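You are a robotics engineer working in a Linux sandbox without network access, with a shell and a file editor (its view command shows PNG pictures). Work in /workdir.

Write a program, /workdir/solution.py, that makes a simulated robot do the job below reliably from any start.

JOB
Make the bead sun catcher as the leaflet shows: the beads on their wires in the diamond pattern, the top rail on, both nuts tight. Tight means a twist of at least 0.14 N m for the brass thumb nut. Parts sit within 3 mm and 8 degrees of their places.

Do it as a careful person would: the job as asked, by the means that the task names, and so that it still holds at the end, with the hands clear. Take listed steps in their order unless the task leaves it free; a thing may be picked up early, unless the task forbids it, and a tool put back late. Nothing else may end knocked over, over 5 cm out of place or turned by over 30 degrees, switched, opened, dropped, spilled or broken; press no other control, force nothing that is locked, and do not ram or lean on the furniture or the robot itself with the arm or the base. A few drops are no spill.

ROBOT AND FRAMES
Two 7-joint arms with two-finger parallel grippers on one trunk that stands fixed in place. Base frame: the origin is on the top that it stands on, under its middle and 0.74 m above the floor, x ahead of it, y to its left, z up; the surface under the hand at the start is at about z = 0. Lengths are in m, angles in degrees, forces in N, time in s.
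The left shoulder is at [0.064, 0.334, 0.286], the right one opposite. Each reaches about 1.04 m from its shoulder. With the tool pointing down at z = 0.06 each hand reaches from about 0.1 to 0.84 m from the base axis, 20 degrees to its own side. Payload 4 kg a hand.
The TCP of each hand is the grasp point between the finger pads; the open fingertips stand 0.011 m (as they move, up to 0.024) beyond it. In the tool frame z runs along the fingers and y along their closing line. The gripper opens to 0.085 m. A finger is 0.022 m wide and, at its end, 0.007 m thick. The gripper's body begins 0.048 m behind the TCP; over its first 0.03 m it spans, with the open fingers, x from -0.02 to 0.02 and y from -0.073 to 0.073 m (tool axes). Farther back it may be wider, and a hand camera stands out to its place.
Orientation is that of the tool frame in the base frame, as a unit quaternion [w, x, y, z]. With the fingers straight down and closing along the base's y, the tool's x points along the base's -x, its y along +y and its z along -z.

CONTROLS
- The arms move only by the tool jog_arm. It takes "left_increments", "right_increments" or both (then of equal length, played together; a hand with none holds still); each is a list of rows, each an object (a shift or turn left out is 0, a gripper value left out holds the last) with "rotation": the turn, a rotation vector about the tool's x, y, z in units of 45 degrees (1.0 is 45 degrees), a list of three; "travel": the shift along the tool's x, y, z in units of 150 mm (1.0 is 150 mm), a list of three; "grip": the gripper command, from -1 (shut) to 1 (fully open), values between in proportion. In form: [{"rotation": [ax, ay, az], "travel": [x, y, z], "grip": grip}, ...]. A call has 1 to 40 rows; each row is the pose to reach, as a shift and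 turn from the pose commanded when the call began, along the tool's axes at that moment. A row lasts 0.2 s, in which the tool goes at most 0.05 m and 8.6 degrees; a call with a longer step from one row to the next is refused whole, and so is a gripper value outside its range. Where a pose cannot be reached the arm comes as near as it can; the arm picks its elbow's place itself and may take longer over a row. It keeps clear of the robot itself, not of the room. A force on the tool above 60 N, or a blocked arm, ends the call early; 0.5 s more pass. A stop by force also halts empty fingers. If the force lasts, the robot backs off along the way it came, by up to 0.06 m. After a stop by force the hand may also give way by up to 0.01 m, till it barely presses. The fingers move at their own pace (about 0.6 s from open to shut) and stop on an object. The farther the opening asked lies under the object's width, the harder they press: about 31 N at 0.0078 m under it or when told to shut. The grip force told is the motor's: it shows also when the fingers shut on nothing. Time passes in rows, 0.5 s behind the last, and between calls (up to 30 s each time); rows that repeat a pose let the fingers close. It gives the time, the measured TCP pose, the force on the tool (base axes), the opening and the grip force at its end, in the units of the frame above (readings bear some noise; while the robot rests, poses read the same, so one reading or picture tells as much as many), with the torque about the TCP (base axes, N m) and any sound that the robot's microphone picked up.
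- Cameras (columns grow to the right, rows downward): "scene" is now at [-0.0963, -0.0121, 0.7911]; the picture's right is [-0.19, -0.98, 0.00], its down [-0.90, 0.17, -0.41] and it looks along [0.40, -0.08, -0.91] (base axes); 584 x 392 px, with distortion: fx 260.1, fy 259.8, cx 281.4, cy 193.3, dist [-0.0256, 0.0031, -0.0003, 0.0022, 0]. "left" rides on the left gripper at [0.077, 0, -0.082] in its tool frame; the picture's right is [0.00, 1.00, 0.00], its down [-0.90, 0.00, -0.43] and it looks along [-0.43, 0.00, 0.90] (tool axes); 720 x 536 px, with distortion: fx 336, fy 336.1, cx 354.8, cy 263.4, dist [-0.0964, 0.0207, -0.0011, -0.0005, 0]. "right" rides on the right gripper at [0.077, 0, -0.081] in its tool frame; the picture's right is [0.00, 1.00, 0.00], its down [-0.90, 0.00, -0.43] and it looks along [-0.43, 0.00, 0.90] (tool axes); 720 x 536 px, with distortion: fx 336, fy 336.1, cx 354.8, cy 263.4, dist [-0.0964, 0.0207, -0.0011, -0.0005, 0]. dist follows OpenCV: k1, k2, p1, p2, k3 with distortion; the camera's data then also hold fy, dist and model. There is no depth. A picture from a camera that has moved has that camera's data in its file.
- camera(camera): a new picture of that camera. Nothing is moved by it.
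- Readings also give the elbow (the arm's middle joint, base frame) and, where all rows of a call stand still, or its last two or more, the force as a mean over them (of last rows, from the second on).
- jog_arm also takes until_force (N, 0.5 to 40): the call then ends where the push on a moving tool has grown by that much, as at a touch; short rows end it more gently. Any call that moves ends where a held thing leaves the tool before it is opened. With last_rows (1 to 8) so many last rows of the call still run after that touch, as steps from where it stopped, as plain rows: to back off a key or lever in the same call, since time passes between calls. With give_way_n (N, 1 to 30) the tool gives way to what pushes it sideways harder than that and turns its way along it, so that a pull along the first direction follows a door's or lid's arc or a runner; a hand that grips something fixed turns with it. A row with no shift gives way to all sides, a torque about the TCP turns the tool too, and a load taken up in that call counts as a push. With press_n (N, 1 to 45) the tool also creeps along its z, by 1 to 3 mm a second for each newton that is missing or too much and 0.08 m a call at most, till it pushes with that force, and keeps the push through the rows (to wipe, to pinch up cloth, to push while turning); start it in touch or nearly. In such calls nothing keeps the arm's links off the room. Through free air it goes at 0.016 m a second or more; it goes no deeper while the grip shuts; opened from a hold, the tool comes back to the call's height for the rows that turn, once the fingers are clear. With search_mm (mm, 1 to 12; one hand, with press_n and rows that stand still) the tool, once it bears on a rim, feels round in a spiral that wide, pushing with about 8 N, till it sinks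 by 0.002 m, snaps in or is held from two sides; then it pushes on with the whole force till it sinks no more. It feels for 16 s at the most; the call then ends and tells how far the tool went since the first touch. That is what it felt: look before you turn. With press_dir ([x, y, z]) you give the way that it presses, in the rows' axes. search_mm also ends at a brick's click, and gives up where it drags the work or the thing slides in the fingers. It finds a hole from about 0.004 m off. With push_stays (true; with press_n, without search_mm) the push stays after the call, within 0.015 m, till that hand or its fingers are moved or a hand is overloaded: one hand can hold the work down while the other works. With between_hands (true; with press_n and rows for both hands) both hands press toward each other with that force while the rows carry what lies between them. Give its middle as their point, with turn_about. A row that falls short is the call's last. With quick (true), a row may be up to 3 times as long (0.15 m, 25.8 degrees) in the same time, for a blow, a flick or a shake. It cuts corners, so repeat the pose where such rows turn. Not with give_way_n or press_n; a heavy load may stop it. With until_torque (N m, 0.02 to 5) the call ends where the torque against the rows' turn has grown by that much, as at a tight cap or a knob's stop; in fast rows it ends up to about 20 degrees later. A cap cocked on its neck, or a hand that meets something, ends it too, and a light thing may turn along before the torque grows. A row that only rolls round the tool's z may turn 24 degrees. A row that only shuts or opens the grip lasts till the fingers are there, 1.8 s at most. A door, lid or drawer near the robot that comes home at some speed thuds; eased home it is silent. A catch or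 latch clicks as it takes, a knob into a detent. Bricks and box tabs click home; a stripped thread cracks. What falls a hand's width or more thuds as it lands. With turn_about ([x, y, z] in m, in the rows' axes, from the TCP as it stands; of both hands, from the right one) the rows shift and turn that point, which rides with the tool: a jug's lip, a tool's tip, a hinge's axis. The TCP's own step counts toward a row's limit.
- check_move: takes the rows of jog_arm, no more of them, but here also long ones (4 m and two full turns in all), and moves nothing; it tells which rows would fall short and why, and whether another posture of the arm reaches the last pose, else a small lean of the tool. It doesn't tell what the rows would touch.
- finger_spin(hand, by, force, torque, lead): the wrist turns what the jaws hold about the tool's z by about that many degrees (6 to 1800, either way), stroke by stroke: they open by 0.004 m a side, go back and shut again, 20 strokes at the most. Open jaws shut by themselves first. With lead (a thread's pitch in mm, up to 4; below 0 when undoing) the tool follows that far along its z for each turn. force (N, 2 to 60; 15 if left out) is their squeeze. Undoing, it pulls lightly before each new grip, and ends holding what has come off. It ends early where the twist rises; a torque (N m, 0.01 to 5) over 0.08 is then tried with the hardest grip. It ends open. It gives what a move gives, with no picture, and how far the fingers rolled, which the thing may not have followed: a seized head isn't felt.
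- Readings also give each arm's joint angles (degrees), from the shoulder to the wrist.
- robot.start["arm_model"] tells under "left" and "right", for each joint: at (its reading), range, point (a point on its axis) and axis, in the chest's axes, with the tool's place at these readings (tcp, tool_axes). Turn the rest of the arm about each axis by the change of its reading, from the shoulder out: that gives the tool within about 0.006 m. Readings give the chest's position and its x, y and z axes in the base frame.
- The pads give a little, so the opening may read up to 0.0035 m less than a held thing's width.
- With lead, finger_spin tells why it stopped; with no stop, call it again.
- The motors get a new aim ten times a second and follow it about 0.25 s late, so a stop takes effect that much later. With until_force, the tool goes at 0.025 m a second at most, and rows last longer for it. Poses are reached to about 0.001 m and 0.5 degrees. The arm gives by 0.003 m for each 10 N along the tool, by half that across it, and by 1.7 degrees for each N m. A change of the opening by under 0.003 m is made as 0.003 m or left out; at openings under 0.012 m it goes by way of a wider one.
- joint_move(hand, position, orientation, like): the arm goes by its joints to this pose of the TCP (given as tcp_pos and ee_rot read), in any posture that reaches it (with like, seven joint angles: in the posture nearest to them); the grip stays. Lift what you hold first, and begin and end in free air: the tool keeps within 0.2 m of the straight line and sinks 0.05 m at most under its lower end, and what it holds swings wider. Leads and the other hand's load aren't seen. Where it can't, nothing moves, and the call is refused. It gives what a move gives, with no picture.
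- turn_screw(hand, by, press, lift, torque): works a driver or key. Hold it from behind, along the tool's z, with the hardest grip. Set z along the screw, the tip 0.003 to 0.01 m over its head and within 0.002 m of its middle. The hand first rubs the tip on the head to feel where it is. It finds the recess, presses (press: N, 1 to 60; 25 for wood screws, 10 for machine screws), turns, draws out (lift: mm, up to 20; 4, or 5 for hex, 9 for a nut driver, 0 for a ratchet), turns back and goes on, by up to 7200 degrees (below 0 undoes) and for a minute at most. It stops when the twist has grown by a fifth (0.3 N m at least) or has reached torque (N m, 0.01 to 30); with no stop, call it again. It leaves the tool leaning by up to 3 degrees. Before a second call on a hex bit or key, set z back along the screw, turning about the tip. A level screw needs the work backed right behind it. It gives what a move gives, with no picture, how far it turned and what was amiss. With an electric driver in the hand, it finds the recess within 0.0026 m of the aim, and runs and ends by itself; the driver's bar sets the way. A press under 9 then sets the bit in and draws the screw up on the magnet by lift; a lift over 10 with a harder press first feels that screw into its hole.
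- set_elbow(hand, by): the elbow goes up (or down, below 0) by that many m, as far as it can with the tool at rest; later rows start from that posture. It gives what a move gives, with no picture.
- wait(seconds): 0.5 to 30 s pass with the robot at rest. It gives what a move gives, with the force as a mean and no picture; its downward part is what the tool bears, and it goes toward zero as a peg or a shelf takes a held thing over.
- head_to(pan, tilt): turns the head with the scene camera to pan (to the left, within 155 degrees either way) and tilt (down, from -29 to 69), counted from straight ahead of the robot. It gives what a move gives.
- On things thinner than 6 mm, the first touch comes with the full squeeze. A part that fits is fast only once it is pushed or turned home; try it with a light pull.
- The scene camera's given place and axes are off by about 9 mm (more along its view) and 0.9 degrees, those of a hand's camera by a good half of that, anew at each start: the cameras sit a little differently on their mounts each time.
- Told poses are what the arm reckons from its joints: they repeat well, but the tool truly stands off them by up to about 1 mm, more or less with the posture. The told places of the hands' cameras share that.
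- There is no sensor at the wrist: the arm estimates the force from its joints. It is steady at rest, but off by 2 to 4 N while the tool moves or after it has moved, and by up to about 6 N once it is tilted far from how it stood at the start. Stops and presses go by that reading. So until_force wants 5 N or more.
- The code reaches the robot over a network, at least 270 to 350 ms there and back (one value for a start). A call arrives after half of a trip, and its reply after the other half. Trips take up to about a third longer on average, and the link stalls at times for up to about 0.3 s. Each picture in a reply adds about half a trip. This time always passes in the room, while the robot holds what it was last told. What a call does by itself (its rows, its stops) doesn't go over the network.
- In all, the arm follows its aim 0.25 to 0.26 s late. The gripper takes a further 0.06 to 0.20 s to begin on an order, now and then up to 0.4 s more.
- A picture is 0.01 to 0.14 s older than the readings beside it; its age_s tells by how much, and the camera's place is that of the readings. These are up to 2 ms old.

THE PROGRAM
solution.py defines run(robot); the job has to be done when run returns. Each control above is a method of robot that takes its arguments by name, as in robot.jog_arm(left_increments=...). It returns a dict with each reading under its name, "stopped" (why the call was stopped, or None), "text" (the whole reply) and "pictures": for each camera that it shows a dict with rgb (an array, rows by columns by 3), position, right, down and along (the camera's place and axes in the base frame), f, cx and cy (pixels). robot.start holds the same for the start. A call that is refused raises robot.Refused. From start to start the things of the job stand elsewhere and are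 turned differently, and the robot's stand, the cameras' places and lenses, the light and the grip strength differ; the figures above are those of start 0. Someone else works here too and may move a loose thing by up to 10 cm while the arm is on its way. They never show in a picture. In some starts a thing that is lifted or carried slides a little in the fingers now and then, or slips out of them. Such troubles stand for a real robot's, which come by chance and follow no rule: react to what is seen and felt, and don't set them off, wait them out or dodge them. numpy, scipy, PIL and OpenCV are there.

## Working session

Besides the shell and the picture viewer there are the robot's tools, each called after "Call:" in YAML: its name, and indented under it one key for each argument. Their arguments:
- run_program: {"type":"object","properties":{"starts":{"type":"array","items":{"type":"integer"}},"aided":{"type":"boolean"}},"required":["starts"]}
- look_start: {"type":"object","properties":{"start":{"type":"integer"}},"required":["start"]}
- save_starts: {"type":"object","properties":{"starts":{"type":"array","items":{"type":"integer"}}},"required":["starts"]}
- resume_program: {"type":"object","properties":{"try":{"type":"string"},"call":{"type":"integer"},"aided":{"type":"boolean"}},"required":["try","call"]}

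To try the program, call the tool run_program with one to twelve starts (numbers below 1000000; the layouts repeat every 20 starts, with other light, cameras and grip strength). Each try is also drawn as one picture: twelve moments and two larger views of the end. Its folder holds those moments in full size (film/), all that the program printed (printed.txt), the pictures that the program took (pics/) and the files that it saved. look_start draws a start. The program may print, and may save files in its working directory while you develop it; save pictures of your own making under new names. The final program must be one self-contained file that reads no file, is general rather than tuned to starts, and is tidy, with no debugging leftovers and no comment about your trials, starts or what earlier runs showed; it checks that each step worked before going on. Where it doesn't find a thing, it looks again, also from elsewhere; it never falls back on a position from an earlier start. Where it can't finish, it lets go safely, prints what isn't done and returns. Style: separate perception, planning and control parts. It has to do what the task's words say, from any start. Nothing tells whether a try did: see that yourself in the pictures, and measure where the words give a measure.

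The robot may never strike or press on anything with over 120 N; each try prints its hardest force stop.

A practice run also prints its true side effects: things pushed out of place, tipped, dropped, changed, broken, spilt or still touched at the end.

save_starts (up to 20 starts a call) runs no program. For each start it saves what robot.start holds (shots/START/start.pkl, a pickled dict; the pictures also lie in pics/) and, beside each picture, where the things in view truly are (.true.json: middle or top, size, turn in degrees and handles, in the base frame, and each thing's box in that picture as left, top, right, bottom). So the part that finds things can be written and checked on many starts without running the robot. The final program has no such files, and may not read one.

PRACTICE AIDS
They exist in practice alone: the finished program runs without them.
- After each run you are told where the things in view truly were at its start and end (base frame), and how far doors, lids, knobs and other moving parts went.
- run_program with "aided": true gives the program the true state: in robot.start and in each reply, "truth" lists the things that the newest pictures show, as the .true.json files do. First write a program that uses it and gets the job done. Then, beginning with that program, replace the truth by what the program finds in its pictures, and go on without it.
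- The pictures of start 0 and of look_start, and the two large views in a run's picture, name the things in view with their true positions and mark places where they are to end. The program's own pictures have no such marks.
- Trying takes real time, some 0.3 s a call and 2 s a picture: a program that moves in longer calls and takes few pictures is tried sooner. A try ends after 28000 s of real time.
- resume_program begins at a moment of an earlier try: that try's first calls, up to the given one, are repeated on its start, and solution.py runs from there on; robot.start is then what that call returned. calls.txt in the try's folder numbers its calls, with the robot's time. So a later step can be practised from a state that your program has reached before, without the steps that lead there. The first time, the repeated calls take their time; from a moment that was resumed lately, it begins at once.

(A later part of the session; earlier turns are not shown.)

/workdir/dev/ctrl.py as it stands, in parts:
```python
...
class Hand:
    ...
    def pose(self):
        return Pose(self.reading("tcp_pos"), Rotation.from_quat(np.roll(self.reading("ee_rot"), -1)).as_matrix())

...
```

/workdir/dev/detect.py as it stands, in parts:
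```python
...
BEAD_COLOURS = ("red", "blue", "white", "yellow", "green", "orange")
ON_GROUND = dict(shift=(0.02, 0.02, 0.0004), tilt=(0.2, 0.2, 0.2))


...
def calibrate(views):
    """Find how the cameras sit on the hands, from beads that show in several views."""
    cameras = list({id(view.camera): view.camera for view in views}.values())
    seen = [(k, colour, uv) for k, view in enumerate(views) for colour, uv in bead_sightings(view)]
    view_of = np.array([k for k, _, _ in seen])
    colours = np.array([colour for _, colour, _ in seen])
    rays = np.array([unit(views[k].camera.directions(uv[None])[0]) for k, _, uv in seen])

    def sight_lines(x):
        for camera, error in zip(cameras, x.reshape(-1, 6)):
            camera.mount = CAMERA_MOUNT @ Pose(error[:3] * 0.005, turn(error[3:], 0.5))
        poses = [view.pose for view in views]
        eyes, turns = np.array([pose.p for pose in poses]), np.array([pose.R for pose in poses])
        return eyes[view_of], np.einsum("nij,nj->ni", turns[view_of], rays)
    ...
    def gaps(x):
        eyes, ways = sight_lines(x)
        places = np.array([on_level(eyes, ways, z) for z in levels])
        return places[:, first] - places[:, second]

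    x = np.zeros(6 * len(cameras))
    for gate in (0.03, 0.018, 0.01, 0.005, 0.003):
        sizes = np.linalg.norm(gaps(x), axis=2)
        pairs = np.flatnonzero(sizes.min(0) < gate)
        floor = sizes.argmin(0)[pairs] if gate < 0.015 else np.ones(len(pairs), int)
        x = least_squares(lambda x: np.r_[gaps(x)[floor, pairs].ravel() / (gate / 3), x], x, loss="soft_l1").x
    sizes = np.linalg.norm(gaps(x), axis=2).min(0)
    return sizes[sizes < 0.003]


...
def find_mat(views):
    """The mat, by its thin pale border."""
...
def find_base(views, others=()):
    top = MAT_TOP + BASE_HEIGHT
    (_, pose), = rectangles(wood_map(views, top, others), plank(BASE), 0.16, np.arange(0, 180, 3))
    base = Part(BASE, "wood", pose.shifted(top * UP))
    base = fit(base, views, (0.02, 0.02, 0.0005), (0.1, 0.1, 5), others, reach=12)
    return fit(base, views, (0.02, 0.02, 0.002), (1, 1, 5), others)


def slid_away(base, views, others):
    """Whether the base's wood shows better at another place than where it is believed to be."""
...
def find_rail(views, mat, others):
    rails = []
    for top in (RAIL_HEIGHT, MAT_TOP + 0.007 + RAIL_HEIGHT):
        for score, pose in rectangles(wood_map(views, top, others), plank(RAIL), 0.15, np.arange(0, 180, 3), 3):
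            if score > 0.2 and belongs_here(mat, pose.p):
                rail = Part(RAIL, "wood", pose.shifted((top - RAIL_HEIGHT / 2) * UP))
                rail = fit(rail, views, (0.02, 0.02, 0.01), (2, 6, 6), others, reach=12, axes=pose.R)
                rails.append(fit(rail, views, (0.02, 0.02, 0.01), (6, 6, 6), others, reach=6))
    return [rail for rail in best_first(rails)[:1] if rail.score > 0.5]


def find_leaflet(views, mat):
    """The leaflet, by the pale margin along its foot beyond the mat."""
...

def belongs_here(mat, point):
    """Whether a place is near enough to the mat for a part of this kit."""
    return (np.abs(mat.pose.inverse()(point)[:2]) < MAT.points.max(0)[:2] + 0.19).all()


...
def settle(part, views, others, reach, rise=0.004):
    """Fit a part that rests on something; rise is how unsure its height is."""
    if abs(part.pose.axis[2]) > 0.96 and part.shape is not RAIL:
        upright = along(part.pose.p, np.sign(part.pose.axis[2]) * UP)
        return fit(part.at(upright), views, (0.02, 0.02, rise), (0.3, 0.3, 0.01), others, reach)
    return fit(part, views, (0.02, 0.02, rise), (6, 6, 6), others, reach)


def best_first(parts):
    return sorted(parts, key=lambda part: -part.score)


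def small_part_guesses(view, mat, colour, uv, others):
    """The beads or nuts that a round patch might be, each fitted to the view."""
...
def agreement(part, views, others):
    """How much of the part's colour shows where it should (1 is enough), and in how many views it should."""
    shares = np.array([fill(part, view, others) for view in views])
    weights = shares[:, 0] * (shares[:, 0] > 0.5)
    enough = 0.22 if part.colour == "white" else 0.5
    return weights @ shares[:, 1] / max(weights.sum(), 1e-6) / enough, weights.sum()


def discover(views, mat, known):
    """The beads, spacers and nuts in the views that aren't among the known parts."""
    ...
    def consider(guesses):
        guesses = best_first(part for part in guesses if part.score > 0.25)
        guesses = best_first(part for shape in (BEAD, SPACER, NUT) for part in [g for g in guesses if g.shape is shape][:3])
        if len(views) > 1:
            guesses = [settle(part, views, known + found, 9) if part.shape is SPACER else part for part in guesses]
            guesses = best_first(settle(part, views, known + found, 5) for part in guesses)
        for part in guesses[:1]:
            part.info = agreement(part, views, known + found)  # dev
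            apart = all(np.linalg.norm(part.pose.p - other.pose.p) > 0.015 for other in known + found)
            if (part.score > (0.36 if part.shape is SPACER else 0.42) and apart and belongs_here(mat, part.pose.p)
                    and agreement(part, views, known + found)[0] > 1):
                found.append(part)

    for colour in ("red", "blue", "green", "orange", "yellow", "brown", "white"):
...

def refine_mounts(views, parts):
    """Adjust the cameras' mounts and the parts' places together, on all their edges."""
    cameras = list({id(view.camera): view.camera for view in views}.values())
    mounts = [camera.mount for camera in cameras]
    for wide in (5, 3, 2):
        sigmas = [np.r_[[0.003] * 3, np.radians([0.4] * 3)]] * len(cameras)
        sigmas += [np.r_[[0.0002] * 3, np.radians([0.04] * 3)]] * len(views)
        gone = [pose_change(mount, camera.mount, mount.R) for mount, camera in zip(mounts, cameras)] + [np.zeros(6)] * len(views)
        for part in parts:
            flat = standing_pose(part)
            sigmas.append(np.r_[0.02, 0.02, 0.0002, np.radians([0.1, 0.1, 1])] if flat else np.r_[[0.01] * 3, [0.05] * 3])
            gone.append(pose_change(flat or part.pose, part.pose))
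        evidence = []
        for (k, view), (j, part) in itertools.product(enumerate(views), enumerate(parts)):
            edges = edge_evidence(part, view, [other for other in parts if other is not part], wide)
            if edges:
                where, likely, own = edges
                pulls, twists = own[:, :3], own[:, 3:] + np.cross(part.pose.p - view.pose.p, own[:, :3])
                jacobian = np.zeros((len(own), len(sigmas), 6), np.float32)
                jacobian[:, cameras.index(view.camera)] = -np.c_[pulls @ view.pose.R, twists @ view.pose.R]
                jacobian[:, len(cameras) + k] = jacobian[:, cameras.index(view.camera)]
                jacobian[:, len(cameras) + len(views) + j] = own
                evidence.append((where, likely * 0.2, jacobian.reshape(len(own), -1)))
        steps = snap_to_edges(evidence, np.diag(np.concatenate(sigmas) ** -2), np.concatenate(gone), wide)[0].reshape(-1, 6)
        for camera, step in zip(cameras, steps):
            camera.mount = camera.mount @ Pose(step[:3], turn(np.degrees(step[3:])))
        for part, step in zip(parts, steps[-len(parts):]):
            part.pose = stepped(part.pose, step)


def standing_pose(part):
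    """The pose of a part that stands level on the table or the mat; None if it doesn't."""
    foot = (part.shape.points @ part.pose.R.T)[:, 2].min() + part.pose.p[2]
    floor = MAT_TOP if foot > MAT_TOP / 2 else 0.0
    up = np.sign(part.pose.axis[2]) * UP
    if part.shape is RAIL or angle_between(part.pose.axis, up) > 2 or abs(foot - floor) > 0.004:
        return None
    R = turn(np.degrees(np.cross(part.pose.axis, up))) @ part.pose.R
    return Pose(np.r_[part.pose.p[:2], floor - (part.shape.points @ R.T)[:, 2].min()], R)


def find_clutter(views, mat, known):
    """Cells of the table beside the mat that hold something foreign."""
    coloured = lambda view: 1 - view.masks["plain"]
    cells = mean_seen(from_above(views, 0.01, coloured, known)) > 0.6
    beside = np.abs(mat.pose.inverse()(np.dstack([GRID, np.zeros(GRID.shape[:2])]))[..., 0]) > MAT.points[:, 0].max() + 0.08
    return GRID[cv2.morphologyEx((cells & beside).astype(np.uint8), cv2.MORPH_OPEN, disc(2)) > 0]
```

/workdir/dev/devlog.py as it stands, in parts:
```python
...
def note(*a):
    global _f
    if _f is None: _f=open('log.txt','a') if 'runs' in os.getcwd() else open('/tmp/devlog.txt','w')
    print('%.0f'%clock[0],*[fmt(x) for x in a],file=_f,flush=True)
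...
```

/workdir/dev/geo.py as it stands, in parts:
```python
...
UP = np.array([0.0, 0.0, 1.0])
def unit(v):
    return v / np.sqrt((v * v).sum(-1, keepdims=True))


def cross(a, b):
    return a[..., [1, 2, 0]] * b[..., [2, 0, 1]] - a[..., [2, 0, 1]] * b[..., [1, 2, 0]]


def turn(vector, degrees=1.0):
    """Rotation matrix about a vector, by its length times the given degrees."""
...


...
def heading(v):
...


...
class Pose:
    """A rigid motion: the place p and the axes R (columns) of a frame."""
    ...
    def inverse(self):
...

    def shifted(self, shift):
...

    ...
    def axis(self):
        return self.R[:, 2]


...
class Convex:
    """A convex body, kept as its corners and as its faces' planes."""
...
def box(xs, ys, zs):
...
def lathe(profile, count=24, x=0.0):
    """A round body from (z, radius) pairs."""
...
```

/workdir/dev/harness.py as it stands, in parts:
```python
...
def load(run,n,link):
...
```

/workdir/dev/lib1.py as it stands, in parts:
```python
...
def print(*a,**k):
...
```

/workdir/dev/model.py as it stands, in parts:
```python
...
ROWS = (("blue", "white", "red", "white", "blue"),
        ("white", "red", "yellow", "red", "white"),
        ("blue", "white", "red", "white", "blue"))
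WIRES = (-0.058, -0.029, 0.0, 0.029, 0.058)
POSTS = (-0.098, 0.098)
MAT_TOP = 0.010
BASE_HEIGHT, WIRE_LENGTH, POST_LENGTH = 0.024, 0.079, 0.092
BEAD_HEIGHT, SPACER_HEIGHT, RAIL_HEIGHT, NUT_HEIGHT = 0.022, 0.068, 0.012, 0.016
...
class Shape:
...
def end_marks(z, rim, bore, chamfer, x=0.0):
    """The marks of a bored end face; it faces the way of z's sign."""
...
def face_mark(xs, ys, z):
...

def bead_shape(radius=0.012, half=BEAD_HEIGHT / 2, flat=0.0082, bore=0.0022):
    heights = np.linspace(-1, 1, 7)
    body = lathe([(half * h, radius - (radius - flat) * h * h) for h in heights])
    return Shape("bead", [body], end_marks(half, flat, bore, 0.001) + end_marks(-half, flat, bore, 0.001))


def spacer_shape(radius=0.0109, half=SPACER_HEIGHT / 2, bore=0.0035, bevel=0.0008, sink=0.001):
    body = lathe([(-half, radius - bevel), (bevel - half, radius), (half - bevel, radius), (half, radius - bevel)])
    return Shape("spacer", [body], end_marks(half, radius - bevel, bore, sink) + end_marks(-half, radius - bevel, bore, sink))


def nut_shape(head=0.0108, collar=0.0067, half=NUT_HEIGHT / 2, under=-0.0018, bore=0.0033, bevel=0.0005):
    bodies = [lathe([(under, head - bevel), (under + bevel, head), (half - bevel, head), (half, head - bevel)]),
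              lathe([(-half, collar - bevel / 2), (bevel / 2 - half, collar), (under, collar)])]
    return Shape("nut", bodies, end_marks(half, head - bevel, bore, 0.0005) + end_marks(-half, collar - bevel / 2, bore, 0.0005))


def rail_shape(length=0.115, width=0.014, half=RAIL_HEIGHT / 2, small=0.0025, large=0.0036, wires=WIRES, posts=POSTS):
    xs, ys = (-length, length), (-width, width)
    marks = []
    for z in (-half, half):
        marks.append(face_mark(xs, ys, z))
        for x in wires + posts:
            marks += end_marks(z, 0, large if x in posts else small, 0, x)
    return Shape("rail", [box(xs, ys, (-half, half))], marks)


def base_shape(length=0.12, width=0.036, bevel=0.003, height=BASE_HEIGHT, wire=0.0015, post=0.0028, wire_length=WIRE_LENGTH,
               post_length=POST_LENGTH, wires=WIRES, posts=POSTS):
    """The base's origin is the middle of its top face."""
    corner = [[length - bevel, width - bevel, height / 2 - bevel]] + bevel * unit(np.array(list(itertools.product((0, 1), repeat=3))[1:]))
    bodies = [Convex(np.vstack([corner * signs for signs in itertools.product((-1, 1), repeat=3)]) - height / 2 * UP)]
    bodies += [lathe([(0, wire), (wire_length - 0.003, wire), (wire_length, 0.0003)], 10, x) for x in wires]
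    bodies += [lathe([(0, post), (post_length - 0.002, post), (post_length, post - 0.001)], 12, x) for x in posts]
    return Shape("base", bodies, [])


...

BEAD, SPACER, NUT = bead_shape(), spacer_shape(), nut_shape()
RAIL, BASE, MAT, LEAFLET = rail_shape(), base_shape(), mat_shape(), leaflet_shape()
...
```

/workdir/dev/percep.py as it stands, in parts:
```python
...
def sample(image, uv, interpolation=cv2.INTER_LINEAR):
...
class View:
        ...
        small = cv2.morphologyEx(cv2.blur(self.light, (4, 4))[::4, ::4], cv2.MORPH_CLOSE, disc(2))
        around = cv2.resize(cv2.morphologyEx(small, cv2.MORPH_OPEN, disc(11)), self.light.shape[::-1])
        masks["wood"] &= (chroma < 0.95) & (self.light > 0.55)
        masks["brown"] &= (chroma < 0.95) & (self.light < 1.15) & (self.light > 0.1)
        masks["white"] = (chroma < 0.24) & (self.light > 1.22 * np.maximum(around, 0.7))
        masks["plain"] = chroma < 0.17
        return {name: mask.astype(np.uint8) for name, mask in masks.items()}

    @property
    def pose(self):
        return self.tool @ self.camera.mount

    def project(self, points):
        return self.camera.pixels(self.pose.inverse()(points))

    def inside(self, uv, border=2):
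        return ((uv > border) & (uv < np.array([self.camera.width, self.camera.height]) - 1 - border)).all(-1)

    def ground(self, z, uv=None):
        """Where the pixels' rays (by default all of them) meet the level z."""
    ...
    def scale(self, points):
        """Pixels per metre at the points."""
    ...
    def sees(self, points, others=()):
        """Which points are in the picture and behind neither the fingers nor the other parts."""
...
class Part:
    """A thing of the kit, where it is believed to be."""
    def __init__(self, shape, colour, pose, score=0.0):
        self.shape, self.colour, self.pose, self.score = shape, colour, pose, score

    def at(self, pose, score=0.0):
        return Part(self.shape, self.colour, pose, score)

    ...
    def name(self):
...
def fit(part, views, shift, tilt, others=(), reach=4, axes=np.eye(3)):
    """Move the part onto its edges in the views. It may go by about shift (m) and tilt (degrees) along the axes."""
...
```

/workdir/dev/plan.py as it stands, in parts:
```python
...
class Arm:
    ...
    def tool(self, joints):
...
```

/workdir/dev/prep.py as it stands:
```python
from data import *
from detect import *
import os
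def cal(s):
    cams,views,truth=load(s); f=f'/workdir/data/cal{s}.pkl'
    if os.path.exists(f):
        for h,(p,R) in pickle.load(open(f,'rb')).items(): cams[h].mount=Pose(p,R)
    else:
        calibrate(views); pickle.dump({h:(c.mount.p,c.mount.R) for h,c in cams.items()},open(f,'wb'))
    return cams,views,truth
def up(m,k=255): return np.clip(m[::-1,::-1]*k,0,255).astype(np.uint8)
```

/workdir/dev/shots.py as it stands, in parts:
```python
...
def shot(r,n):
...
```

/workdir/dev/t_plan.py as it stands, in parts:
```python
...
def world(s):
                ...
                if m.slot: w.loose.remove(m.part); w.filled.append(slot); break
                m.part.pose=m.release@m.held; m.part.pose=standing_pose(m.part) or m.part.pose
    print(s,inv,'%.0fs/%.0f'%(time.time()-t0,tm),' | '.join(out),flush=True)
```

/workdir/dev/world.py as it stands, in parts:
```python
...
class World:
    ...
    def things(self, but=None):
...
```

```bash
cd /workdir; cat > /tmp/m.py <<'E'
import sys; sys.path.insert(0,'/workdir/dev')
from shots import *
L=[('015_start4',206),('015_start4',245),('015_start7',308),('015_start0',220),('015_start0',283),('015_start3',265)]
ims=[cv2.resize(shot(r,n)['pic']['rgb'][...,::-1],None,fx=0.75,fy=0.75,interpolation=cv2.INTER_AREA) for r,n in L]
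cv2.imwrite('/workdir/v/a.png',np.vstack([np.hstack(ims[:3]),np.hstack(ims[3:])]))
E
python /tmp/m.py
```

```text
(no output)
```

View /workdir/v/a.png

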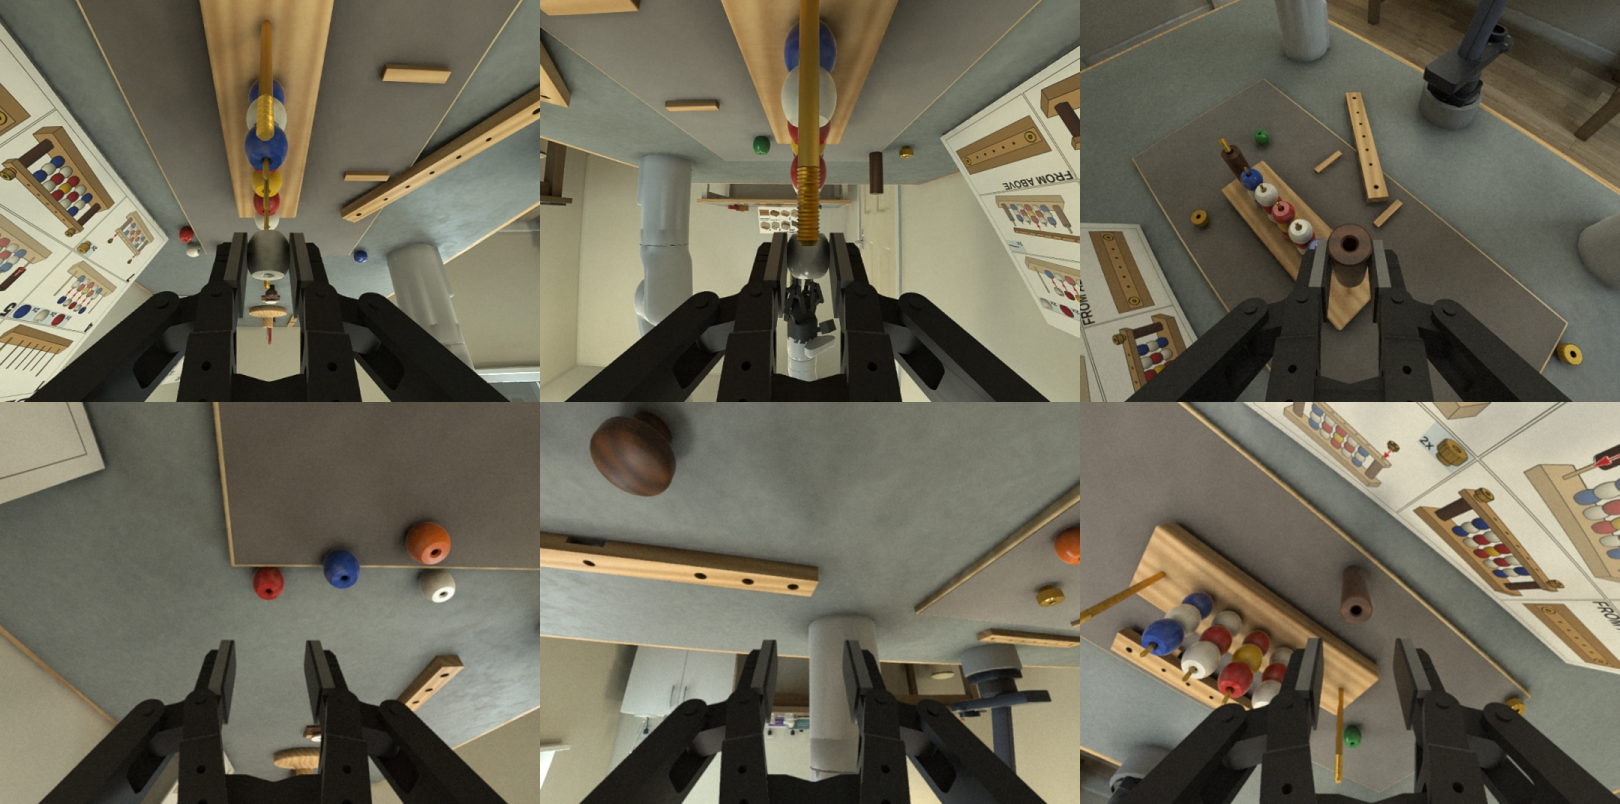

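```bash
cd /workdir; cat > /tmp/m.py <<'E'
import sys; sys.path.insert(0,'/workdir/dev')
from t_plan import *
import json,glob
for s in range(20):
    w=world(s); L=np.array([w.mat.pose.inverse()(p.pose.p) for p in w.loose]); k=np.argsort(-L[:,0])[:2]
    cnt={}
    for p in w.loose: cnt[p.name[:3]]=cnt.get(p.name[:3],0)+1
    cams,views,truth=None,None,[]
    for l in pickle.load(open(f'/workdir/data/s{s}.pkl','rb')): truth+=l['truth'] or []
    other={t['name']:w.mat.pose.inverse()(np.array(t['centre']))[0].round(2) for t in truth if not any(x in t['name'] for x in('bead','sun catcher','top rail'))}
    print(s,'x %.2f..%.2f y %.2f..%.2f'%(L[:,0].min(),L[:,0].max(),L[:,1].min(),L[:,1].max()),[w.loose[i].name for i in k],' '.join(f'{a}{b}' for a,b in sorted(cnt.items())),{a:float(b) for a,b in other.items()})
E
python /tmp/m.py
```

```text
0 x -0.36..0.32 y -0.17..0.19 ['white bead', 'red bead'] blu4 gre1 nut2 ora1 rai1 red4 spa2 whi6 yel1 {}
1 x -0.35..0.32 y -0.15..0.17 ['blue bead', 'blue bead'] blu4 gre1 nut2 ora1 rai1 red4 spa2 whi6 yel1 {}
2 x -0.33..0.32 y -0.18..0.19 ['blue bead', 'orange bead'] blu4 gre1 nut3 ora1 rai1 red4 spa2 whi6 {}
3 x -0.35..0.35 y -0.13..0.19 ['nut', 'spacer'] blu4 gre1 nut2 ora1 rai1 red4 spa2 whi6 yel1 {}
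4 x -0.32..0.33 y -0.18..0.19 ['white bead', 'blue bead'] blu4 gre1 nut2 ora1 rai1 red4 spa2 whi6 yel1 {}
5 x -0.35..0.33 y -0.17..0.19 ['red bead', 'red bead'] blu4 gre1 nut2 ora1 rai1 red4 spa2 whi6 yel1 {}
6 x -0.36..0.33 y -0.16..0.19 ['nut', 'blue bead'] blu4 gre1 nut2 ora1 rai1 red4 spa2 whi6 yel1 {}
7 x -0.36..0.36 y -0.18..0.16 ['spacer', 'nut'] blu4 gre1 nut2 ora1 rai1 red4 spa2 whi6 yel1 {}
8 x -0.36..0.35 y -0.15..0.19 ['white bead', 'red bead'] blu4 gre1 nut2 ora1 rai1 red4 spa2 whi6 yel1 {}
9 x -0.33..0.35 y -0.18..0.17 ['blue bead', 'white bead'] blu4 gre1 nut2 ora1 rai1 red4 spa2 whi6 yel1 {}
10 x -0.33..0.33 y -0.14..0.19 ['white bead', 'orange bead'] blu4 gre1 nut2 ora1 rai1 red4 spa2 whi6 yel1 {}
11 x -0.36..0.30 y -0.18..0.18 ['blue bead', 'orange bead'] blu4 gre1 nut2 ora1 rai1 red3 spa2 whi6 yel1 {}
12 x -0.36..0.32 y -0.19..0.16 ['white bead', 'orange bead'] blu4 gre1 nut2 ora1 rai1 red4 spa2 whi6 yel1 {}
13 x -0.37..0.32 y -0.17..0.19 ['white bead', 'red bead'] blu4 gre1 nut2 ora1 rai1 red4 spa2 whi6 yel1 {}
14 x -0.29..0.35 y -0.15..0.19 ['red bead', 'white bead'] blu4 gre1 nut2 ora1 rai1 red4 spa2 whi6 yel1 {}
15 x -0.34..0.37 y -0.18..0.19 ['spacer', 'red bead'] blu4 gre1 nut2 ora1 rai1 red4 spa2 whi6 yel1 {}
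16 x -0.34..0.35 y -0.13..0.19 ['spacer', 'white bead'] blu4 gre1 nut2 ora1 rai1 red4 spa2 whi6 yel1 {}
17 x -0.34..0.33 y -0.18..0.20 ['blue bead', 'blue bead'] blu4 gre1 nut2 ora1 rai1 red4 spa2 whi6 yel1 {}
18 x -0.37..0.36 y -0.17..0.19 ['white bead', 'red bead'] blu4 gre1 nut2 ora1 rai1 red4 spa2 whi6 yel1 {}
19 x -0.34..0.32 y -0.17..0.18 ['blue bead', 'nut'] blu4 gre1 nut2 ora1 rai1 red4 spa2 whi6 yel1 {}
```

```bash
cd /workdir; cat > /tmp/m.py <<'E'
import sys; sys.path.insert(0,'/workdir/dev')
from t_plan import *
def hue(p,v,others):
    pts=p.pose(p.shape.skin*0.7); s=v.sees(pts,others)
    if s.mean()<0.9: return None
    t=np.median(sample(v.tint,v.project(pts[s])),0); return np.degrees(np.arctan2(t[1],t[0])),np.hypot(*t)
for s in range(20):
    w=world(s); cams,views,truth=cal(s); out={}
    for p in w.loose:
        if p.colour in('red','orange','yellow','gold'):
            H=[h for h in (hue(p,v,w.things(but=p)) for v in views) if h]
            out.setdefault(p.colour,[]).extend(H)
    print(s,' | '.join('%s %.0f..%.0f c%.2f'%(k,min(h[0] for h in H),max(h[0] for h in H),np.median([h[1] for h in H])) for k,H in sorted(out.items()) if H),flush=True)
E
python /tmp/m.py
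```

```text
0 gold 73..84 c0.82 | orange -23..55 c0.93 | red -7..7 c0.98 | yellow 75..83 c1.28
1 gold 73..86 c0.89 | orange 9..56 c1.11 | red -19..7 c1.02 | yellow 71..82 c1.31
2 gold 72..82 c0.91 | orange 20..51 c0.74 | red -2..7 c0.98
3 gold 70..83 c0.82 | orange 42..53 c0.95 | red -1..7 c1.00 | yellow 76..81 c1.33
4 gold 73..86 c0.79 | orange 45..54 c0.98 | red -4..7 c1.06 | yellow 75..82 c1.18
5 gold 74..77 c0.88 | orange 37..58 c1.08 | red -1..7 c0.99 | yellow 78..82 c1.23
6 gold 73..87 c0.89 | orange 44..55 c0.95 | red -21..7 c1.02 | yellow 81..82 c1.32
7 gold 73..79 c0.82 | orange 46..54 c0.96 | red -13..9 c0.93 | yellow 79..82 c1.34
8 gold 72..79 c0.83 | orange 44..54 c0.96 | red -0..6 c1.00 | yellow 78..81 c1.20
9 gold 72..83 c0.83 | orange 39..58 c1.09 | red -1..7 c1.04 | yellow 79..83 c1.32
10 gold 70..96 c0.76 | orange 28..55 c1.05 | red -2..5 c0.97 | yellow 77..81 c1.33
11 gold 71..77 c0.84 | orange 48..53 c1.00 | red -1..9 c1.01 | yellow 72..81 c1.16
12 gold 71..118 c0.80 | orange 17..55 c1.08 | red -21..5 c1.04 | yellow 73..83 c1.28
13 gold 73..89 c0.77 | orange 36..55 c0.91 | red -3..5 c0.95 | yellow 77..82 c1.34
14 gold -32..77 c0.78 | orange 41..52 c0.89 | red -9..6 c0.96 | yellow 78..80 c1.20
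15 gold 72..76 c0.87 | orange 19..55 c1.08 | red 1..5 c0.99 | yellow 73..82 c1.35
16 gold 71..78 c0.86 | orange 15..55 c1.02 | red -7..8 c0.99 | yellow 79..82 c1.36
17 gold 72..101 c0.79 | orange 36..58 c1.06 | red -4..7 c1.05 | yellow 80..84 c1.29
18 gold 73..103 c0.79 | orange 44..54 c0.98 | red -2..7 c1.02 | yellow 79..82 c1.42
19 gold 73..79 c0.87 | orange 28..56 c1.09 | red -2..6 c1.03 | yellow 77..82 c1.51
```

```bash
cd /workdir; cat > /tmp/m.py <<'E'
import sys; sys.path.insert(0,'/workdir/dev')
from t_plan import *
def chroma(p,v,others):
    pts=p.pose(p.shape.skin*0.8); s=v.sees(pts,others)
    if s.mean()<0.6: return None
    uv=v.project(pts[s]); m=sample(v.masks['gold'],uv,cv2.INTER_NEAREST)>0
    if m.mean()<0.3: return None
    return np.median(np.linalg.norm(sample(v.tint,uv)[m],axis=1))
for s in range(20):
    w=world(s); cams,views,truth=cal(s); out=[]
    for p in w.loose:
        if p.tone=='gold':
            H=[h for h in (chroma(p,v,w.things(but=p)) for v in views) if h]
            out.append('%s %.2f..%.2f (%d)'%(p.colour,min(H),max(H),len(H)))
    print(s,' | '.join(out),flush=True)
E
python /tmp/m.py
```

```text
0 yellow 0.86..1.39 (5) | gold 0.86..0.88 (3) | gold 0.60..0.87 (6)
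1 gold 0.66..0.88 (4) | yellow 1.21..1.32 (5) | gold 0.94..0.98 (4)
2 gold 0.76..1.00 (5) | gold 1.26..1.45 (2) | gold 0.77..0.96 (4)
3 gold 0.78..0.87 (4) | gold 0.72..0.85 (3) | yellow 1.05..1.32 (5)
4 gold 0.62..0.79 (5) | yellow 1.08..1.31 (5) | gold 0.84..0.91 (5)
5 gold 0.78..0.89 (4) | yellow 1.16..1.22 (5) | gold 0.66..0.90 (7)
6 gold 0.83..0.94 (4) | yellow 1.24..1.34 (3) | gold 0.84..0.93 (3)
7 gold 0.70..0.84 (5) | yellow 1.15..1.53 (5) | gold 0.70..0.95 (5)
8 gold 0.62..0.79 (5) | gold 0.86..1.00 (5) | yellow 1.15..1.25 (4)
9 gold 0.76..0.89 (5) | yellow 1.00..1.44 (5) | gold 0.87..0.93 (3)
10 gold 0.65..0.73 (4) | gold 0.79..0.87 (5) | yellow 1.12..1.39 (4)
11 yellow 0.85..1.29 (5) | gold 0.84..0.89 (5) | gold 0.70..0.86 (7)
12 gold 0.67..0.83 (3) | gold 0.76..0.90 (5) | yellow 1.11..1.52 (6)
13 gold 0.67..0.95 (5) | yellow 1.04..1.38 (6) | gold 0.64..0.84 (4)
14 gold 0.77..0.83 (3) | yellow 1.00..1.33 (2) | gold 0.70..0.87 (5)
15 gold 0.82..0.94 (2) | yellow 1.15..1.51 (6) | gold 0.69..0.96 (7)
16 gold 0.66..0.86 (4) | gold 0.81..0.89 (4) | yellow 1.20..1.48 (4)
17 yellow 0.94..1.48 (5) | gold 0.77..0.89 (5) | gold 0.70..0.89 (7)
18 yellow 1.32..1.62 (5) | gold 0.74..0.97 (5) | gold 0.60..0.92 (5)
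19 gold 0.62..0.88 (5) | yellow 1.12..1.62 (6) | gold 0.86..0.88 (3)
```

```bash
cd /workdir/dev; mkdir -p ../bak && cp *.py ../bak/ && python - <<'E'
import re
def sub(f,a,b,n=1):
    s=open(f).read(); assert s.count(a)>=1,(f,a[:60]); 
    if n==1: assert s.count(a)==1,(f,a[:60],s.count(a))
    open(f,'w').write(s.replace(a,b))
# ---- model: plain constants
sub('model.py','''def bead_shape(radius=0.012, half=BEAD_HEIGHT / 2, flat=0.0082, bore=0.0022):
    heights = np.linspace(-1, 1, 7)
    body = lathe([(half * h, radius - (radius - flat) * h * h) for h in heights])
    return Shape("bead", [body], end_marks(half, flat, bore, 0.001) + end_marks(-half, flat, bore, 0.001))
''','''def bead_shape():
    half, radius, flat, bore = BEAD_HEIGHT / 2, 0.012, 0.0082, 0.0022
    body = lathe([(half * h, radius - (radius - flat) * h * h) for h in np.linspace(-1, 1, 7)])
    return Shape("bead", [body], end_marks(half, flat, bore, 0.001) + end_marks(-half, flat, bore, 0.001))
''')
sub('model.py','''def spacer_shape(radius=0.0109, half=SPACER_HEIGHT / 2, bore=0.0035, bevel=0.0008, sink=0.001):
    body = lathe([(-half, radius - bevel), (bevel - half, radius), (half - bevel, radius), (half, radius - bevel)])
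    return Shape("spacer", [body], end_marks(half, radius - bevel, bore, sink) + end_marks(-half, radius - bevel, bore, sink))
''','''def spacer_shape():
    half, radius, flat, bore, bevel = SPACER_HEIGHT / 2, 0.0109, 0.0101, 0.0035, 0.0008
    body = lathe([(-half, flat), (bevel - half, radius), (half - bevel, radius), (half, flat)])
    return Shape("spacer", [body], end_marks(half, flat, bore, 0.001) + end_marks(-half, flat, bore, 0.001))
''')
sub('model.py','''def nut_shape(head=0.0108, collar=0.0067, half=NUT_HEIGHT / 2, under=-0.0018, bore=0.0033, bevel=0.0005):
''','''def nut_shape():
    """A knurled head on a narrower collar."""
    half, head, collar, under, bore, bevel = NUT_HEIGHT / 2, 0.0108, 0.0067, -0.0018, 0.0033, 0.0005
''')
sub('model.py','''    return Shape("nut", bodies, end_marks(half, head - bevel, bore, 0.0005) + end_marks(-half, collar - bevel / 2, bore, 0.0005))
''','''    marks = end_marks(half, head - bevel, bore, bevel) + end_marks(-half, collar - bevel / 2, bore, bevel)
    return Shape("nut", bodies, marks)
''')
sub('model.py','''def rail_shape(length=0.115, width=0.014, half=RAIL_HEIGHT / 2, small=0.0025, large=0.0036, wires=WIRES, posts=POSTS):
    xs, ys = (-length, length), (-width, width)
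''','''def rail_shape():
    xs, ys, half = (-0.115, 0.115), (-0.014, 0.014), RAIL_HEIGHT / 2
''')
sub('model.py','''        for x in wires + posts:
            marks += end_marks(z, 0, large if x in posts else small, 0, x)
''','''        for x in WIRES + POSTS:
            marks += end_marks(z, 0, 0.0036 if x in POSTS else 0.0025, 0, x)
''')
s=open('model.py').read()
a=s.index('def base_shape'); b=s.index('BEAD, SPACER, NUT = bead_shape()')
s=s[:a]+'''def base_shape():
    """A block with five wires and two threaded posts. Its origin is the middle of its top face."""
    half, bevel, wire, post = np.array([0.12, 0.036, BASE_HEIGHT / 2]), 0.003, 0.0015, 0.0028
    corner = half - bevel + bevel * unit(np.array(list(itertools.product((0, 1), repeat=3))[1:]))
    bodies = [Convex(np.vstack([corner * signs for signs in itertools.product((-1, 1), repeat=3)]) - half * UP)]
    bodies += [lathe([(0, wire), (WIRE_LENGTH - 0.003, wire), (WIRE_LENGTH, 0.0003)], 10, x) for x in WIRES]
    bodies += [lathe([(0, post), (POST_LENGTH - 0.002, post), (POST_LENGTH, post - 0.001)], 12, x) for x in POSTS]
    return Shape("base", bodies, [])


def mat_shape():
    """The mat and the two rests on it. Its origin is the middle of its top, its y points to the robot."""
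    xs, ys = (-0.31, 0.31), (-0.14, 0.14)
    rests = [box((x - 0.0045, x + 0.0045), (0.0655, 0.1145), (0, REST_HEIGHT)) for x in (-0.057, 0.057)]
    return Shape("mat", [box(xs, ys, (-MAT_TOP, 0))] + rests, [face_mark(xs, ys, 0.0)])


def leaflet_shape():
    """A tent card. Its origin is the middle of its near foot, its y points to the robot."""
    profile = ((0, 0), (-0.13, 0.267), (-0.26, 0))
    return Shape("leaflet", [Convex([(x, y, z) for x in (-0.21, 0.21) for y, z in profile])], [])


'''+s[b:]
s=s.replace('MAT_TOP = 0.010\n','MAT_TOP, REST_HEIGHT = 0.010, 0.007\n')
open('model.py','w').write(s)

# ---- percep
sub('percep.py','''        self.shape, self.colour, self.pose, self.score = shape, colour, pose, score

    def at''','''        self.shape, self.colour, self.pose, self.score = shape, colour, pose, score
        self.close_looks = 0

    def at''')
sub('percep.py','''    @property
    def name(self):
        return f"{self.colour} bead" if self.shape is BEAD else self.shape.name
''','''    @property  # dev
    def name(self):  # dev
        return f"{self.colour} bead" if self.shape is BEAD else self.shape.name  # dev
''')
# ---- detect
sub('detect.py','''ON_GROUND = dict(shift=(0.02, 0.02, 0.0004), tilt=(0.2, 0.2, 0.2))
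''','')
sub('detect.py','MAT_TOP + 0.007 + RAIL_HEIGHT','MAT_TOP + REST_HEIGHT + RAIL_HEIGHT')
sub('detect.py','''    return [rail for rail in best_first(rails)[:1] if rail.score > 0.5]''','''    return [rested(rail, views, others) for rail in best_first(rails)[:1] if rail.score > 0.5]''')
sub('detect.py','''def belongs_here(mat, point):
    """Whether a place is near enough to the mat for a part of this kit."""
    return (np.abs(mat.pose.inverse()(point)[:2]) < MAT.points.max(0)[:2] + 0.19).all()
''','''def beyond_mat(mat, point):
    return (np.abs(mat.pose.inverse()(point)[:2]) - MAT.points.max(0)[:2]).max()


def belongs_here(mat, point):
    """Whether a place is near enough to the mat for a part of this kit."""
    return beyond_mat(mat, point) < 0.18
''')
sub('detect.py','''def best_first(parts):''','''def resting_pose(part):
    """The part's pose put right onto the table or the mat; None if it doesn't seem to rest there."""
    pose = part.pose
    if abs(pose.axis[2]) > 0.997 and abs(pose.R[2, 0]) < 0.021:
        pose = Pose(pose.p, turn(np.degrees(np.cross(pose.axis, np.sign(pose.axis[2]) * UP))) @ pose.R)
    elif part.shape is RAIL:
        return None
    foot = pose(part.shape.points)[:, 2].min()
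    gap = foot - MAT_TOP * (foot > MAT_TOP / 2)
    return pose.shifted(-gap * UP) if abs(gap) < 0.004 else None


def rested(part, views, others):
    """The part fitted anew at the height of what it rests on, which is surer than a height from pictures."""
    pose = resting_pose(part)
    if not pose:
        return part
    return part.at(fit(part.at(pose), views, (0.01, 0.01, 1e-5), (0.01, 0.01, 2), others, reach=3).pose, part.score)


def best_first(parts):''')
sub('detect.py','''            part.info = agreement(part, views, known + found)  # dev
            apart = all(np.linalg.norm(part.pose.p - other.pose.p) > 0.015 for other in known + found)
            if (part.score > (0.36 if part.shape is SPACER else 0.42) and apart and belongs_here(mat, part.pose.p)
                    and agreement(part, views, known + found)[0] > 1):
                found.append(part)
''','''            apart = all(np.linalg.norm(part.pose.p - other.pose.p) > 0.015 for other in known + found)
            sharp = part.score > (0.48 if len(views) == 1 else 0.36 if part.shape is SPACER else 0.42)
            if sharp and apart and belongs_here(mat, part.pose.p) and agreement(part, views, known + found)[0] > 1:
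                found.append(rested(part, views, known + found))
''')
sub('detect.py','''            flat = standing_pose(part)
''','''            flat = part.shape is not RAIL and abs(part.pose.axis[2]) > 0.9994 and resting_pose(part)
''')
s=open('detect.py').read(); a=s.index('def standing_pose'); b=s.index('def find_clutter'); open('detect.py','w').write(s[:a]+s[b:])
sub('detect.py','''    sizes = np.linalg.norm(gaps(x), axis=2).min(0)
    return sizes[sizes < 0.003]
''','''    return (np.linalg.norm(gaps(x), axis=2).min(0) < 0.003).sum() >= 20
''')
sub('detect.py','''    """Find how the cameras sit on the hands, from beads that show in several views."""''','''    """Find how the cameras sit on the hands, from beads that show in several views; False if too few do."""''')
sub('detect.py','''    view_of = np.array([k for k, _, _ in seen])
''','''    if len(seen) < 10:
        return False
    view_of = np.array([k for k, _, _ in seen])
''')
sub('t_plan.py','standing_pose(m.part)','resting_pose(m.part)')
E
cat > world.py <<'E'
from detect import *  # dev

# ======================================================================================
# Perception: what is known of the table
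# ======================================================================================


class Slot:
    """A place in the sun catcher: which part belongs there, on which pin, and how high its middle sits."""

    def __init__(self, shape, colour, x, height, pin_length, label):
        self.shape, self.colour, self.label = shape, colour, label
        self.local, self.pin_length = Pose([x, 0, height]), pin_length

    def takes(self, part):
        return part.shape is self.shape and part.colour == self.colour


def assembly_steps():
    """The leaflet's steps, each a list of slots that may be filled in any order."""
    rail_top = SPACER_HEIGHT + RAIL_HEIGHT
    rows = [[Slot(BEAD, colour, x, (row + 0.5) * BEAD_HEIGHT, WIRE_LENGTH, f"{colour} bead of row {row + 1}, wire {k + 1}")
             for k, (colour, x) in enumerate(zip(colours, WIRES))] for row, colours in enumerate(ROWS)]
    spacers = [Slot(SPACER, "brown", x, SPACER_HEIGHT / 2, POST_LENGTH, f"spacer {k + 1}") for k, x in enumerate(POSTS)]
    rail = [Slot(RAIL, "wood", 0, rail_top - RAIL_HEIGHT / 2, POST_LENGTH, "top rail")]
    nuts = [Slot(NUT, "gold", x, rail_top + NUT_HEIGHT / 2, POST_LENGTH, f"nut {k + 1}") for k, x in enumerate(POSTS)]
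    return rows + [spacers, rail, nuts]


def levelled(base_pose):
    return Pose(np.r_[base_pose.p[:2], MAT_TOP + BASE_HEIGHT], turn(UP, heading(base_pose.R[:, 0])))


class World:
    """The mat, the leaflet, the base, the loose parts and the slots that are filled."""

    def __init__(self, views):
        self.filled, self.loose = [], []
        self.mat = find_mat(views)
        self.leaflet = find_leaflet(views, self.mat)
        self.base, self.base_found_anew = find_base(views, [self.leaflet]), True
        self.loose = find_rail(views, self.mat, self.fixed())
        self.loose += discover(views, self.mat, self.things())
        refine_mounts(views, [self.base] + self.loose)
        self.mat = find_mat(views)
        self.survey(views)
        self.clutter = find_clutter(views, self.mat, self.things())

    def seated(self, slot):
        return Part(slot.shape, slot.colour, self.base.pose @ slot.local)

    def fixed(self):
        return [self.leaflet, self.base] + [self.seated(slot) for slot in self.filled]

    def things(self, but=None):
        return self.fixed() + [part for part in self.loose if part is not but]

    def spare(self, slot):
        return [part for part in self.loose if slot.takes(part)]

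    def lookalikes(self, slot):
        """The loose parts of the slot's hue that were taken for something else, from afar."""
        tone = self.seated(slot).tone
        return [part for part in self.loose if part.tone == tone and not slot.takes(part) and not part.close_looks]

    def survey(self, views):
        """Forget the loose parts and find everything anew."""
        self.loose = []
        if not self.follow_base(views):
            self.refind_base(views)
        self.add_new_parts(views)

    def add_new_parts(self, views):
        known = len(self.loose)  # dev
        if all(part.shape is not RAIL for part in self.things()):
            self.loose += find_rail(views, self.mat, self.things())
        self.loose += discover(views, self.mat, self.things())
        for part in self.loose[known:] * (len(views) == 1): note("new", part.name, part.pose.p, part.pose.axis, part.score)  # dev

    def follow_base(self, views, held=()):
        """Bring the base's place up to date; False if it doesn't show where it was."""
        others = [part for part in self.things() if part is not self.base] + list(held)
        base = fit(self.base.at(levelled(self.base.pose)), views, (0.01, 0.01, 0.0005), (0.1, 0.1, 2), others, reach=9)
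        there = base.score > 0.36 and (self.base_found_anew or not slid_away(base, views, others))
        note("base", (base.pose.p - self.base.pose.p) * 1000, heading(base.pose.R[:, 0]) - heading(self.base.pose.R[:, 0]), base.score, there)  # dev
        self.base_found_anew = False
        if there:
            self.base = base
        return there

    def refind_base(self, views, held=()):
        """Look for the base all over the views; False if it isn't in them."""
        base = find_base(views, [self.leaflet] + list(held))
        if base.pose.R[:, 0] @ self.base.pose.R[:, 0] < 0:
            base = base.at(base.pose @ Pose(R=turn(UP, 180)))
        before, self.base = self.base, base
        self.base_found_anew = self.follow_base(views, held)
        if not self.base_found_anew:
            self.base = before
        return self.base_found_anew

    def review(self, view, but=None):
        """Drop the loose parts that are plainly gone from the view, and add those that are new in it."""
        for part in [part for part in self.loose if part is not but]:
            others = self.things(but=part)
            shows, weight = agreement(part, [view], others)
            if (weight > 0.7 and shows < 0.3 and view.scale(part.pose.p) > 800
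                    and fit(part, [view], (0.003, 0.003, 0.001), (1, 1, 1), others).score < 0.25):
                note("gone", part.name, part.pose.p, shows, weight)  # dev
                self.loose.remove(part)
        self.add_new_parts([view])

    def sharpen(self, part, view):
        """Measure a loose part in a close view; if it isn't there, forget it and give False."""
        others = self.things(but=part)
        seen = (remeasure_rail if part.shape is RAIL else remeasure)(part, view, self.mat, others)
        note("sharpen", part.name, part.pose.p, seen.name, seen.pose.p, seen.pose.axis, seen.score, agreement(seen, [view], others))  # dev
        if seen.score < 0.3 or seen.score + 0.2 * agreement(seen, [view], others)[0] < 0.44:
            self.loose.remove(part)
            return False
        seen = rested(seen, [view], others)
        part.shape, part.colour, part.pose, part.score = seen.shape, seen.colour, seen.pose, seen.score
        part.close_looks += 1
        return True

    def nut_on_post(self, slot, view):
        """The nut on the slot's post, at whatever height, or None."""
        self.follow_base([view], [self.seated(slot)])
        nut = self.seated(slot)
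        seen = best_first(fit(nut.at(nut.pose.shifted(rise * UP)), [view], (0.0004, 0.0004, 0.005), (1, 1, 0.1), reach=6)
                          for rise in (0, 0.003, 0.006, 0.009))[0]
        note("nut", (seen.pose.p - nut.pose.p) * 1000, seen.score, view.tool.inverse()(seen.pose.p) * 1000)  # dev
        return seen if seen.score > 0.3 else None

    def shows_seated(self, slot, view):
        """Whether the slot's part shows in the view, down on its seat."""
        self.follow_base([view], [self.seated(slot)])
        part = self.seated(slot)
        others = [other for other in self.things() if other is not self.base]
        guesses = [fit(part.at(part.pose.shifted(rise * UP)), [view], (0.001, 0.001, 0.005), (1, 1, 0.5), others, reach=5)
                   for rise in (0, 0.007, 0.014)]
        seen = max(guesses, key=lambda guess: guess.score - 4 * abs(guess.pose.p[2] - part.pose.p[2]))
        note("seat", slot.label, (seen.pose.p - part.pose.p) * 1000, seen.score, agreement(seen, [view], others))  # dev
        there = seen.score > 0.3 and agreement(seen, [view], others)[0] > 0.9
        return there and abs(seen.pose.p[2] - part.pose.p[2]) < 0.007
E
python - <<'E'
s=open('/workdir/dev/detect.py').read()
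a=s.index('def refine_mounts')
s=s[:a]+'''def remeasure(part, view, mat, others):
    """A bead, spacer or nut fitted to a close view; where in doubt, all that it might be are tried."""
    seen = settle(part, [view], others, 8, 0.0005)
    doubtful = part.tone == "gold" or abs(seen.pose.axis[2]) < 0.96 or seen.score < 0.5
    if part.shape is SPACER or seen.score < 0.2 or not doubtful:
        return seen
    colour = "yellow" if part.shape is NUT else part.colour
    guesses = best_first(small_part_guesses(view, mat, colour, view.project(seen.pose.p), others))
    guesses = best_first(settle(guess, [view], others, 4, 0.0005) for guess in guesses[:4])
    return guesses[0] if guesses and guesses[0].score > seen.score + 0.05 else seen


def remeasure_rail(rail, view, others):
    """The rail fitted to a close view, also as if it had slid by one or two of its holes."""
    guesses = [fit(rail.at(rail.pose.shifted(x * rail.pose.R[:, 0])), [view], (0.005, 0.005, 0.001), (2, 2, 2), others, reach=8)
               for x in WIRES]
    note("rail guesses", [g.score for g in guesses])  # dev
    return max(guesses, key=lambda guess: guess.score - 0.5 * np.linalg.norm(guess.pose.p - rail.pose.p))


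def measure_held(part, view):
    """The part between the fingers as the view shows it, or None. It may have slid or swung on the pads."""
    reach = 10 if part.shape is BEAD else 14
    swing = 3 if part.shape is RAIL else 6
    options = dict(shift=(0.004, 0.001, 0.004), tilt=(1, swing, 1), axes=view.tool.R)
    seen = fit(fit(part, [view], reach=reach, **options), [view], **options)
    if seen.score < 0.5:
        slid = [part.at(Pose(part.pose.p + view.tool.R @ [x, 0, z], turn(view.tool.R[:, 1], angle) @ part.pose.R))
                for x, z, angle in itertools.product((-0.006, 0, 0.006), (-0.006, 0, 0.006), (-15, 0, 15))]
        other = fit(best_first(fit(guess, [view], reach=reach, **options) for guess in slid)[0], [view], **options)
        seen = other if other.score > seen.score + 0.06 else seen
    return seen if seen.score > 0.3 else None


'''+s[a:]
open('/workdir/dev/detect.py','w').write(s)
s=open('/workdir/dev/world.py').read()
s=s.replace('''        seen = (remeasure_rail if part.shape is RAIL else remeasure)(part, view, self.mat, others)
''','''        seen = remeasure_rail(part, view, others) if part.shape is RAIL else remeasure(part, view, self.mat, others)
''')
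open('/workdir/dev/world.py','w').write(s)
E
cd /workdir; grep -h " seat " runs/015_*/log.txt | awk '{print $3,$(NF-2),$(NF-1)}' | sort -k3 | head -8; grep -h " seat " runs/015_*/log.txt | awk '{print $3,$(NF-2),$(NF-1)}' | sort -k2 -n | head -5;  grep -h " spun " runs/015_*/log.txt | awk '{printf "%s %s; ",$3,$4}'; grep -h " held " runs/015_*/log.txt | grep -v None | awk '{print $NF}' | sort -n | head -8 | tr '\n' ' '
```

```text
yellow 0.4837 (0.9867
blue 0.5161 (1.0
blue 0.4126 (1.1
blue 0.4563 (1.2
blue 0.6328 (1.2
blue 0.5499 (1.4
nut 0.5002 (1.4
nut 0.5707 (1.5
blue 0.3159 (1.8
red 0.3350 (1.5
blue 0.3379 (1.7
blue 0.3544 (1.8
blue 0.3554 (1.8
False 0.0033; False 0.0009; True 0.0005; False 0.0034; False 0.0013; True 0.0004; False 0.0031; False 0.0009; True 0.0003; False 0.0041; False 0.0017; True 0.0001; False 0.0028; False 0.0010; True 0.0003; False 0.0039; False 0.0014; True 0.0001; False 0.0040; False 0.0013; True -0.0004; False 0.0035; False 0.0010; True -0.0002; 0.4355) 0.4430) 0.4523) 0.4741) 0.4840 0.4849) 0.4861) 0.4885 
```

```bash
cd /workdir; cat > /tmp/m.py <<'E'
import sys; sys.path.insert(0,'/workdir/dev')
from phase import *
import job, harness, glob, os
R=[]
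for r in ('015_start0','015_start3','015_start4','015_start7'):
    for f in sorted(glob.glob(f'/workdir/runs/{r}/ckpt/*.pkl'),key=lambda f:int(os.path.basename(f)[:-4])):
        n=int(os.path.basename(f)[:-4])
        if not os.path.exists(f'/workdir/runs/{r}/shots/{n}.pkl'): continue
        J=harness.load(r,n,None); w=J.world
        if not w.filled: continue
        d=shot(r,n); h=[x for x in J.hands if x.name==d['cam']][0]
        v=view_of(r,n,{(r,d['cam']):h.camera})
        last=w.filled[-1]
        if np.linalg.norm((v.tool.p-w.seated(last).pose.p)[:2])>0.12: continue
        allslots=[s for st in J.steps for s in st]
        w.filled=w.filled[:-1]
        def test(slot):
            part=w.seated(slot); others=[o for o in w.things() if o is not w.base]
            G=[fit(part.at(part.pose.shifted(rise*UP)),[v],(0.001,0.001,0.005),(1,1,0.5),others,reach=5) for rise in(0,0.007,0.014)]
            s=max(G,key=lambda g:g.score-4*abs(g.pose.p[2]-part.pose.p[2])); return s.score,agreement(s,[v],others)[0],s.pose.p[2]-part.pose.p[2]
        R.append((1,last.label,*test(last))); w.filled.append(last)
        up=[s for s in allslots if s not in w.filled and abs(s.local.p[0]-last.local.p[0])<1e-6 and s.shape is not RAIL]
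        if up and last.shape is BEAD: R.append((0,up[0].label,*test(up[0])))
        if last.shape is RAIL:
            for s in J.steps[-1]: R.append((0,s.label,*test(s)))
        if last.label.startswith('blue bead of row 3'):
            for s in J.steps[3]: R.append((0,s.label,*test(s)))
P=sorted([x for x in R if x[0]],key=lambda x:x[2]+0.2*x[3]); N=sorted([x for x in R if not x[0]],key=lambda x:-x[2]-0.2*x[3])
print(len(P),len(N))
for x in P[:7]+N[:12]: print(x[0],x[1],'%.2f %.2f %.1f'%(x[2],x[3],x[4]*1000))
E
python /tmp/m.py
```

```text
81 64
1 blue bead of row 1, wire 5 0.41 1.05 -0.6
1 red bead of row 1, wire 3 0.34 1.53 -1.0
1 blue bead of row 1, wire 1 0.34 1.65 -0.7
1 blue bead of row 1, wire 5 0.32 1.77 -1.3
1 yellow bead of row 2, wire 3 0.48 0.99 -0.0
1 blue bead of row 1, wire 5 0.46 1.24 -1.2
1 red bead of row 1, wire 3 0.36 1.76 -1.6
0 white bead of row 3, wire 2 0.15 1.03 1.4
0 red bead of row 3, wire 3 0.19 0.64 8.3
0 white bead of row 3, wire 2 0.18 0.45 -1.7
0 nut 2 0.13 0.65 -0.5
0 nut 2 0.14 0.63 0.4
0 nut 2 0.09 0.78 0.7
0 spacer 1 0.08 0.78 1.3
0 spacer 1 0.23 0.00 2.6
0 white bead of row 3, wire 2 0.13 0.48 0.6
0 white bead of row 3, wire 2 0.15 0.31 -1.9
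0 spacer 2 0.13 0.39 6.7
0 white bead of row 2, wire 5 0.14 0.33 -0.7
```

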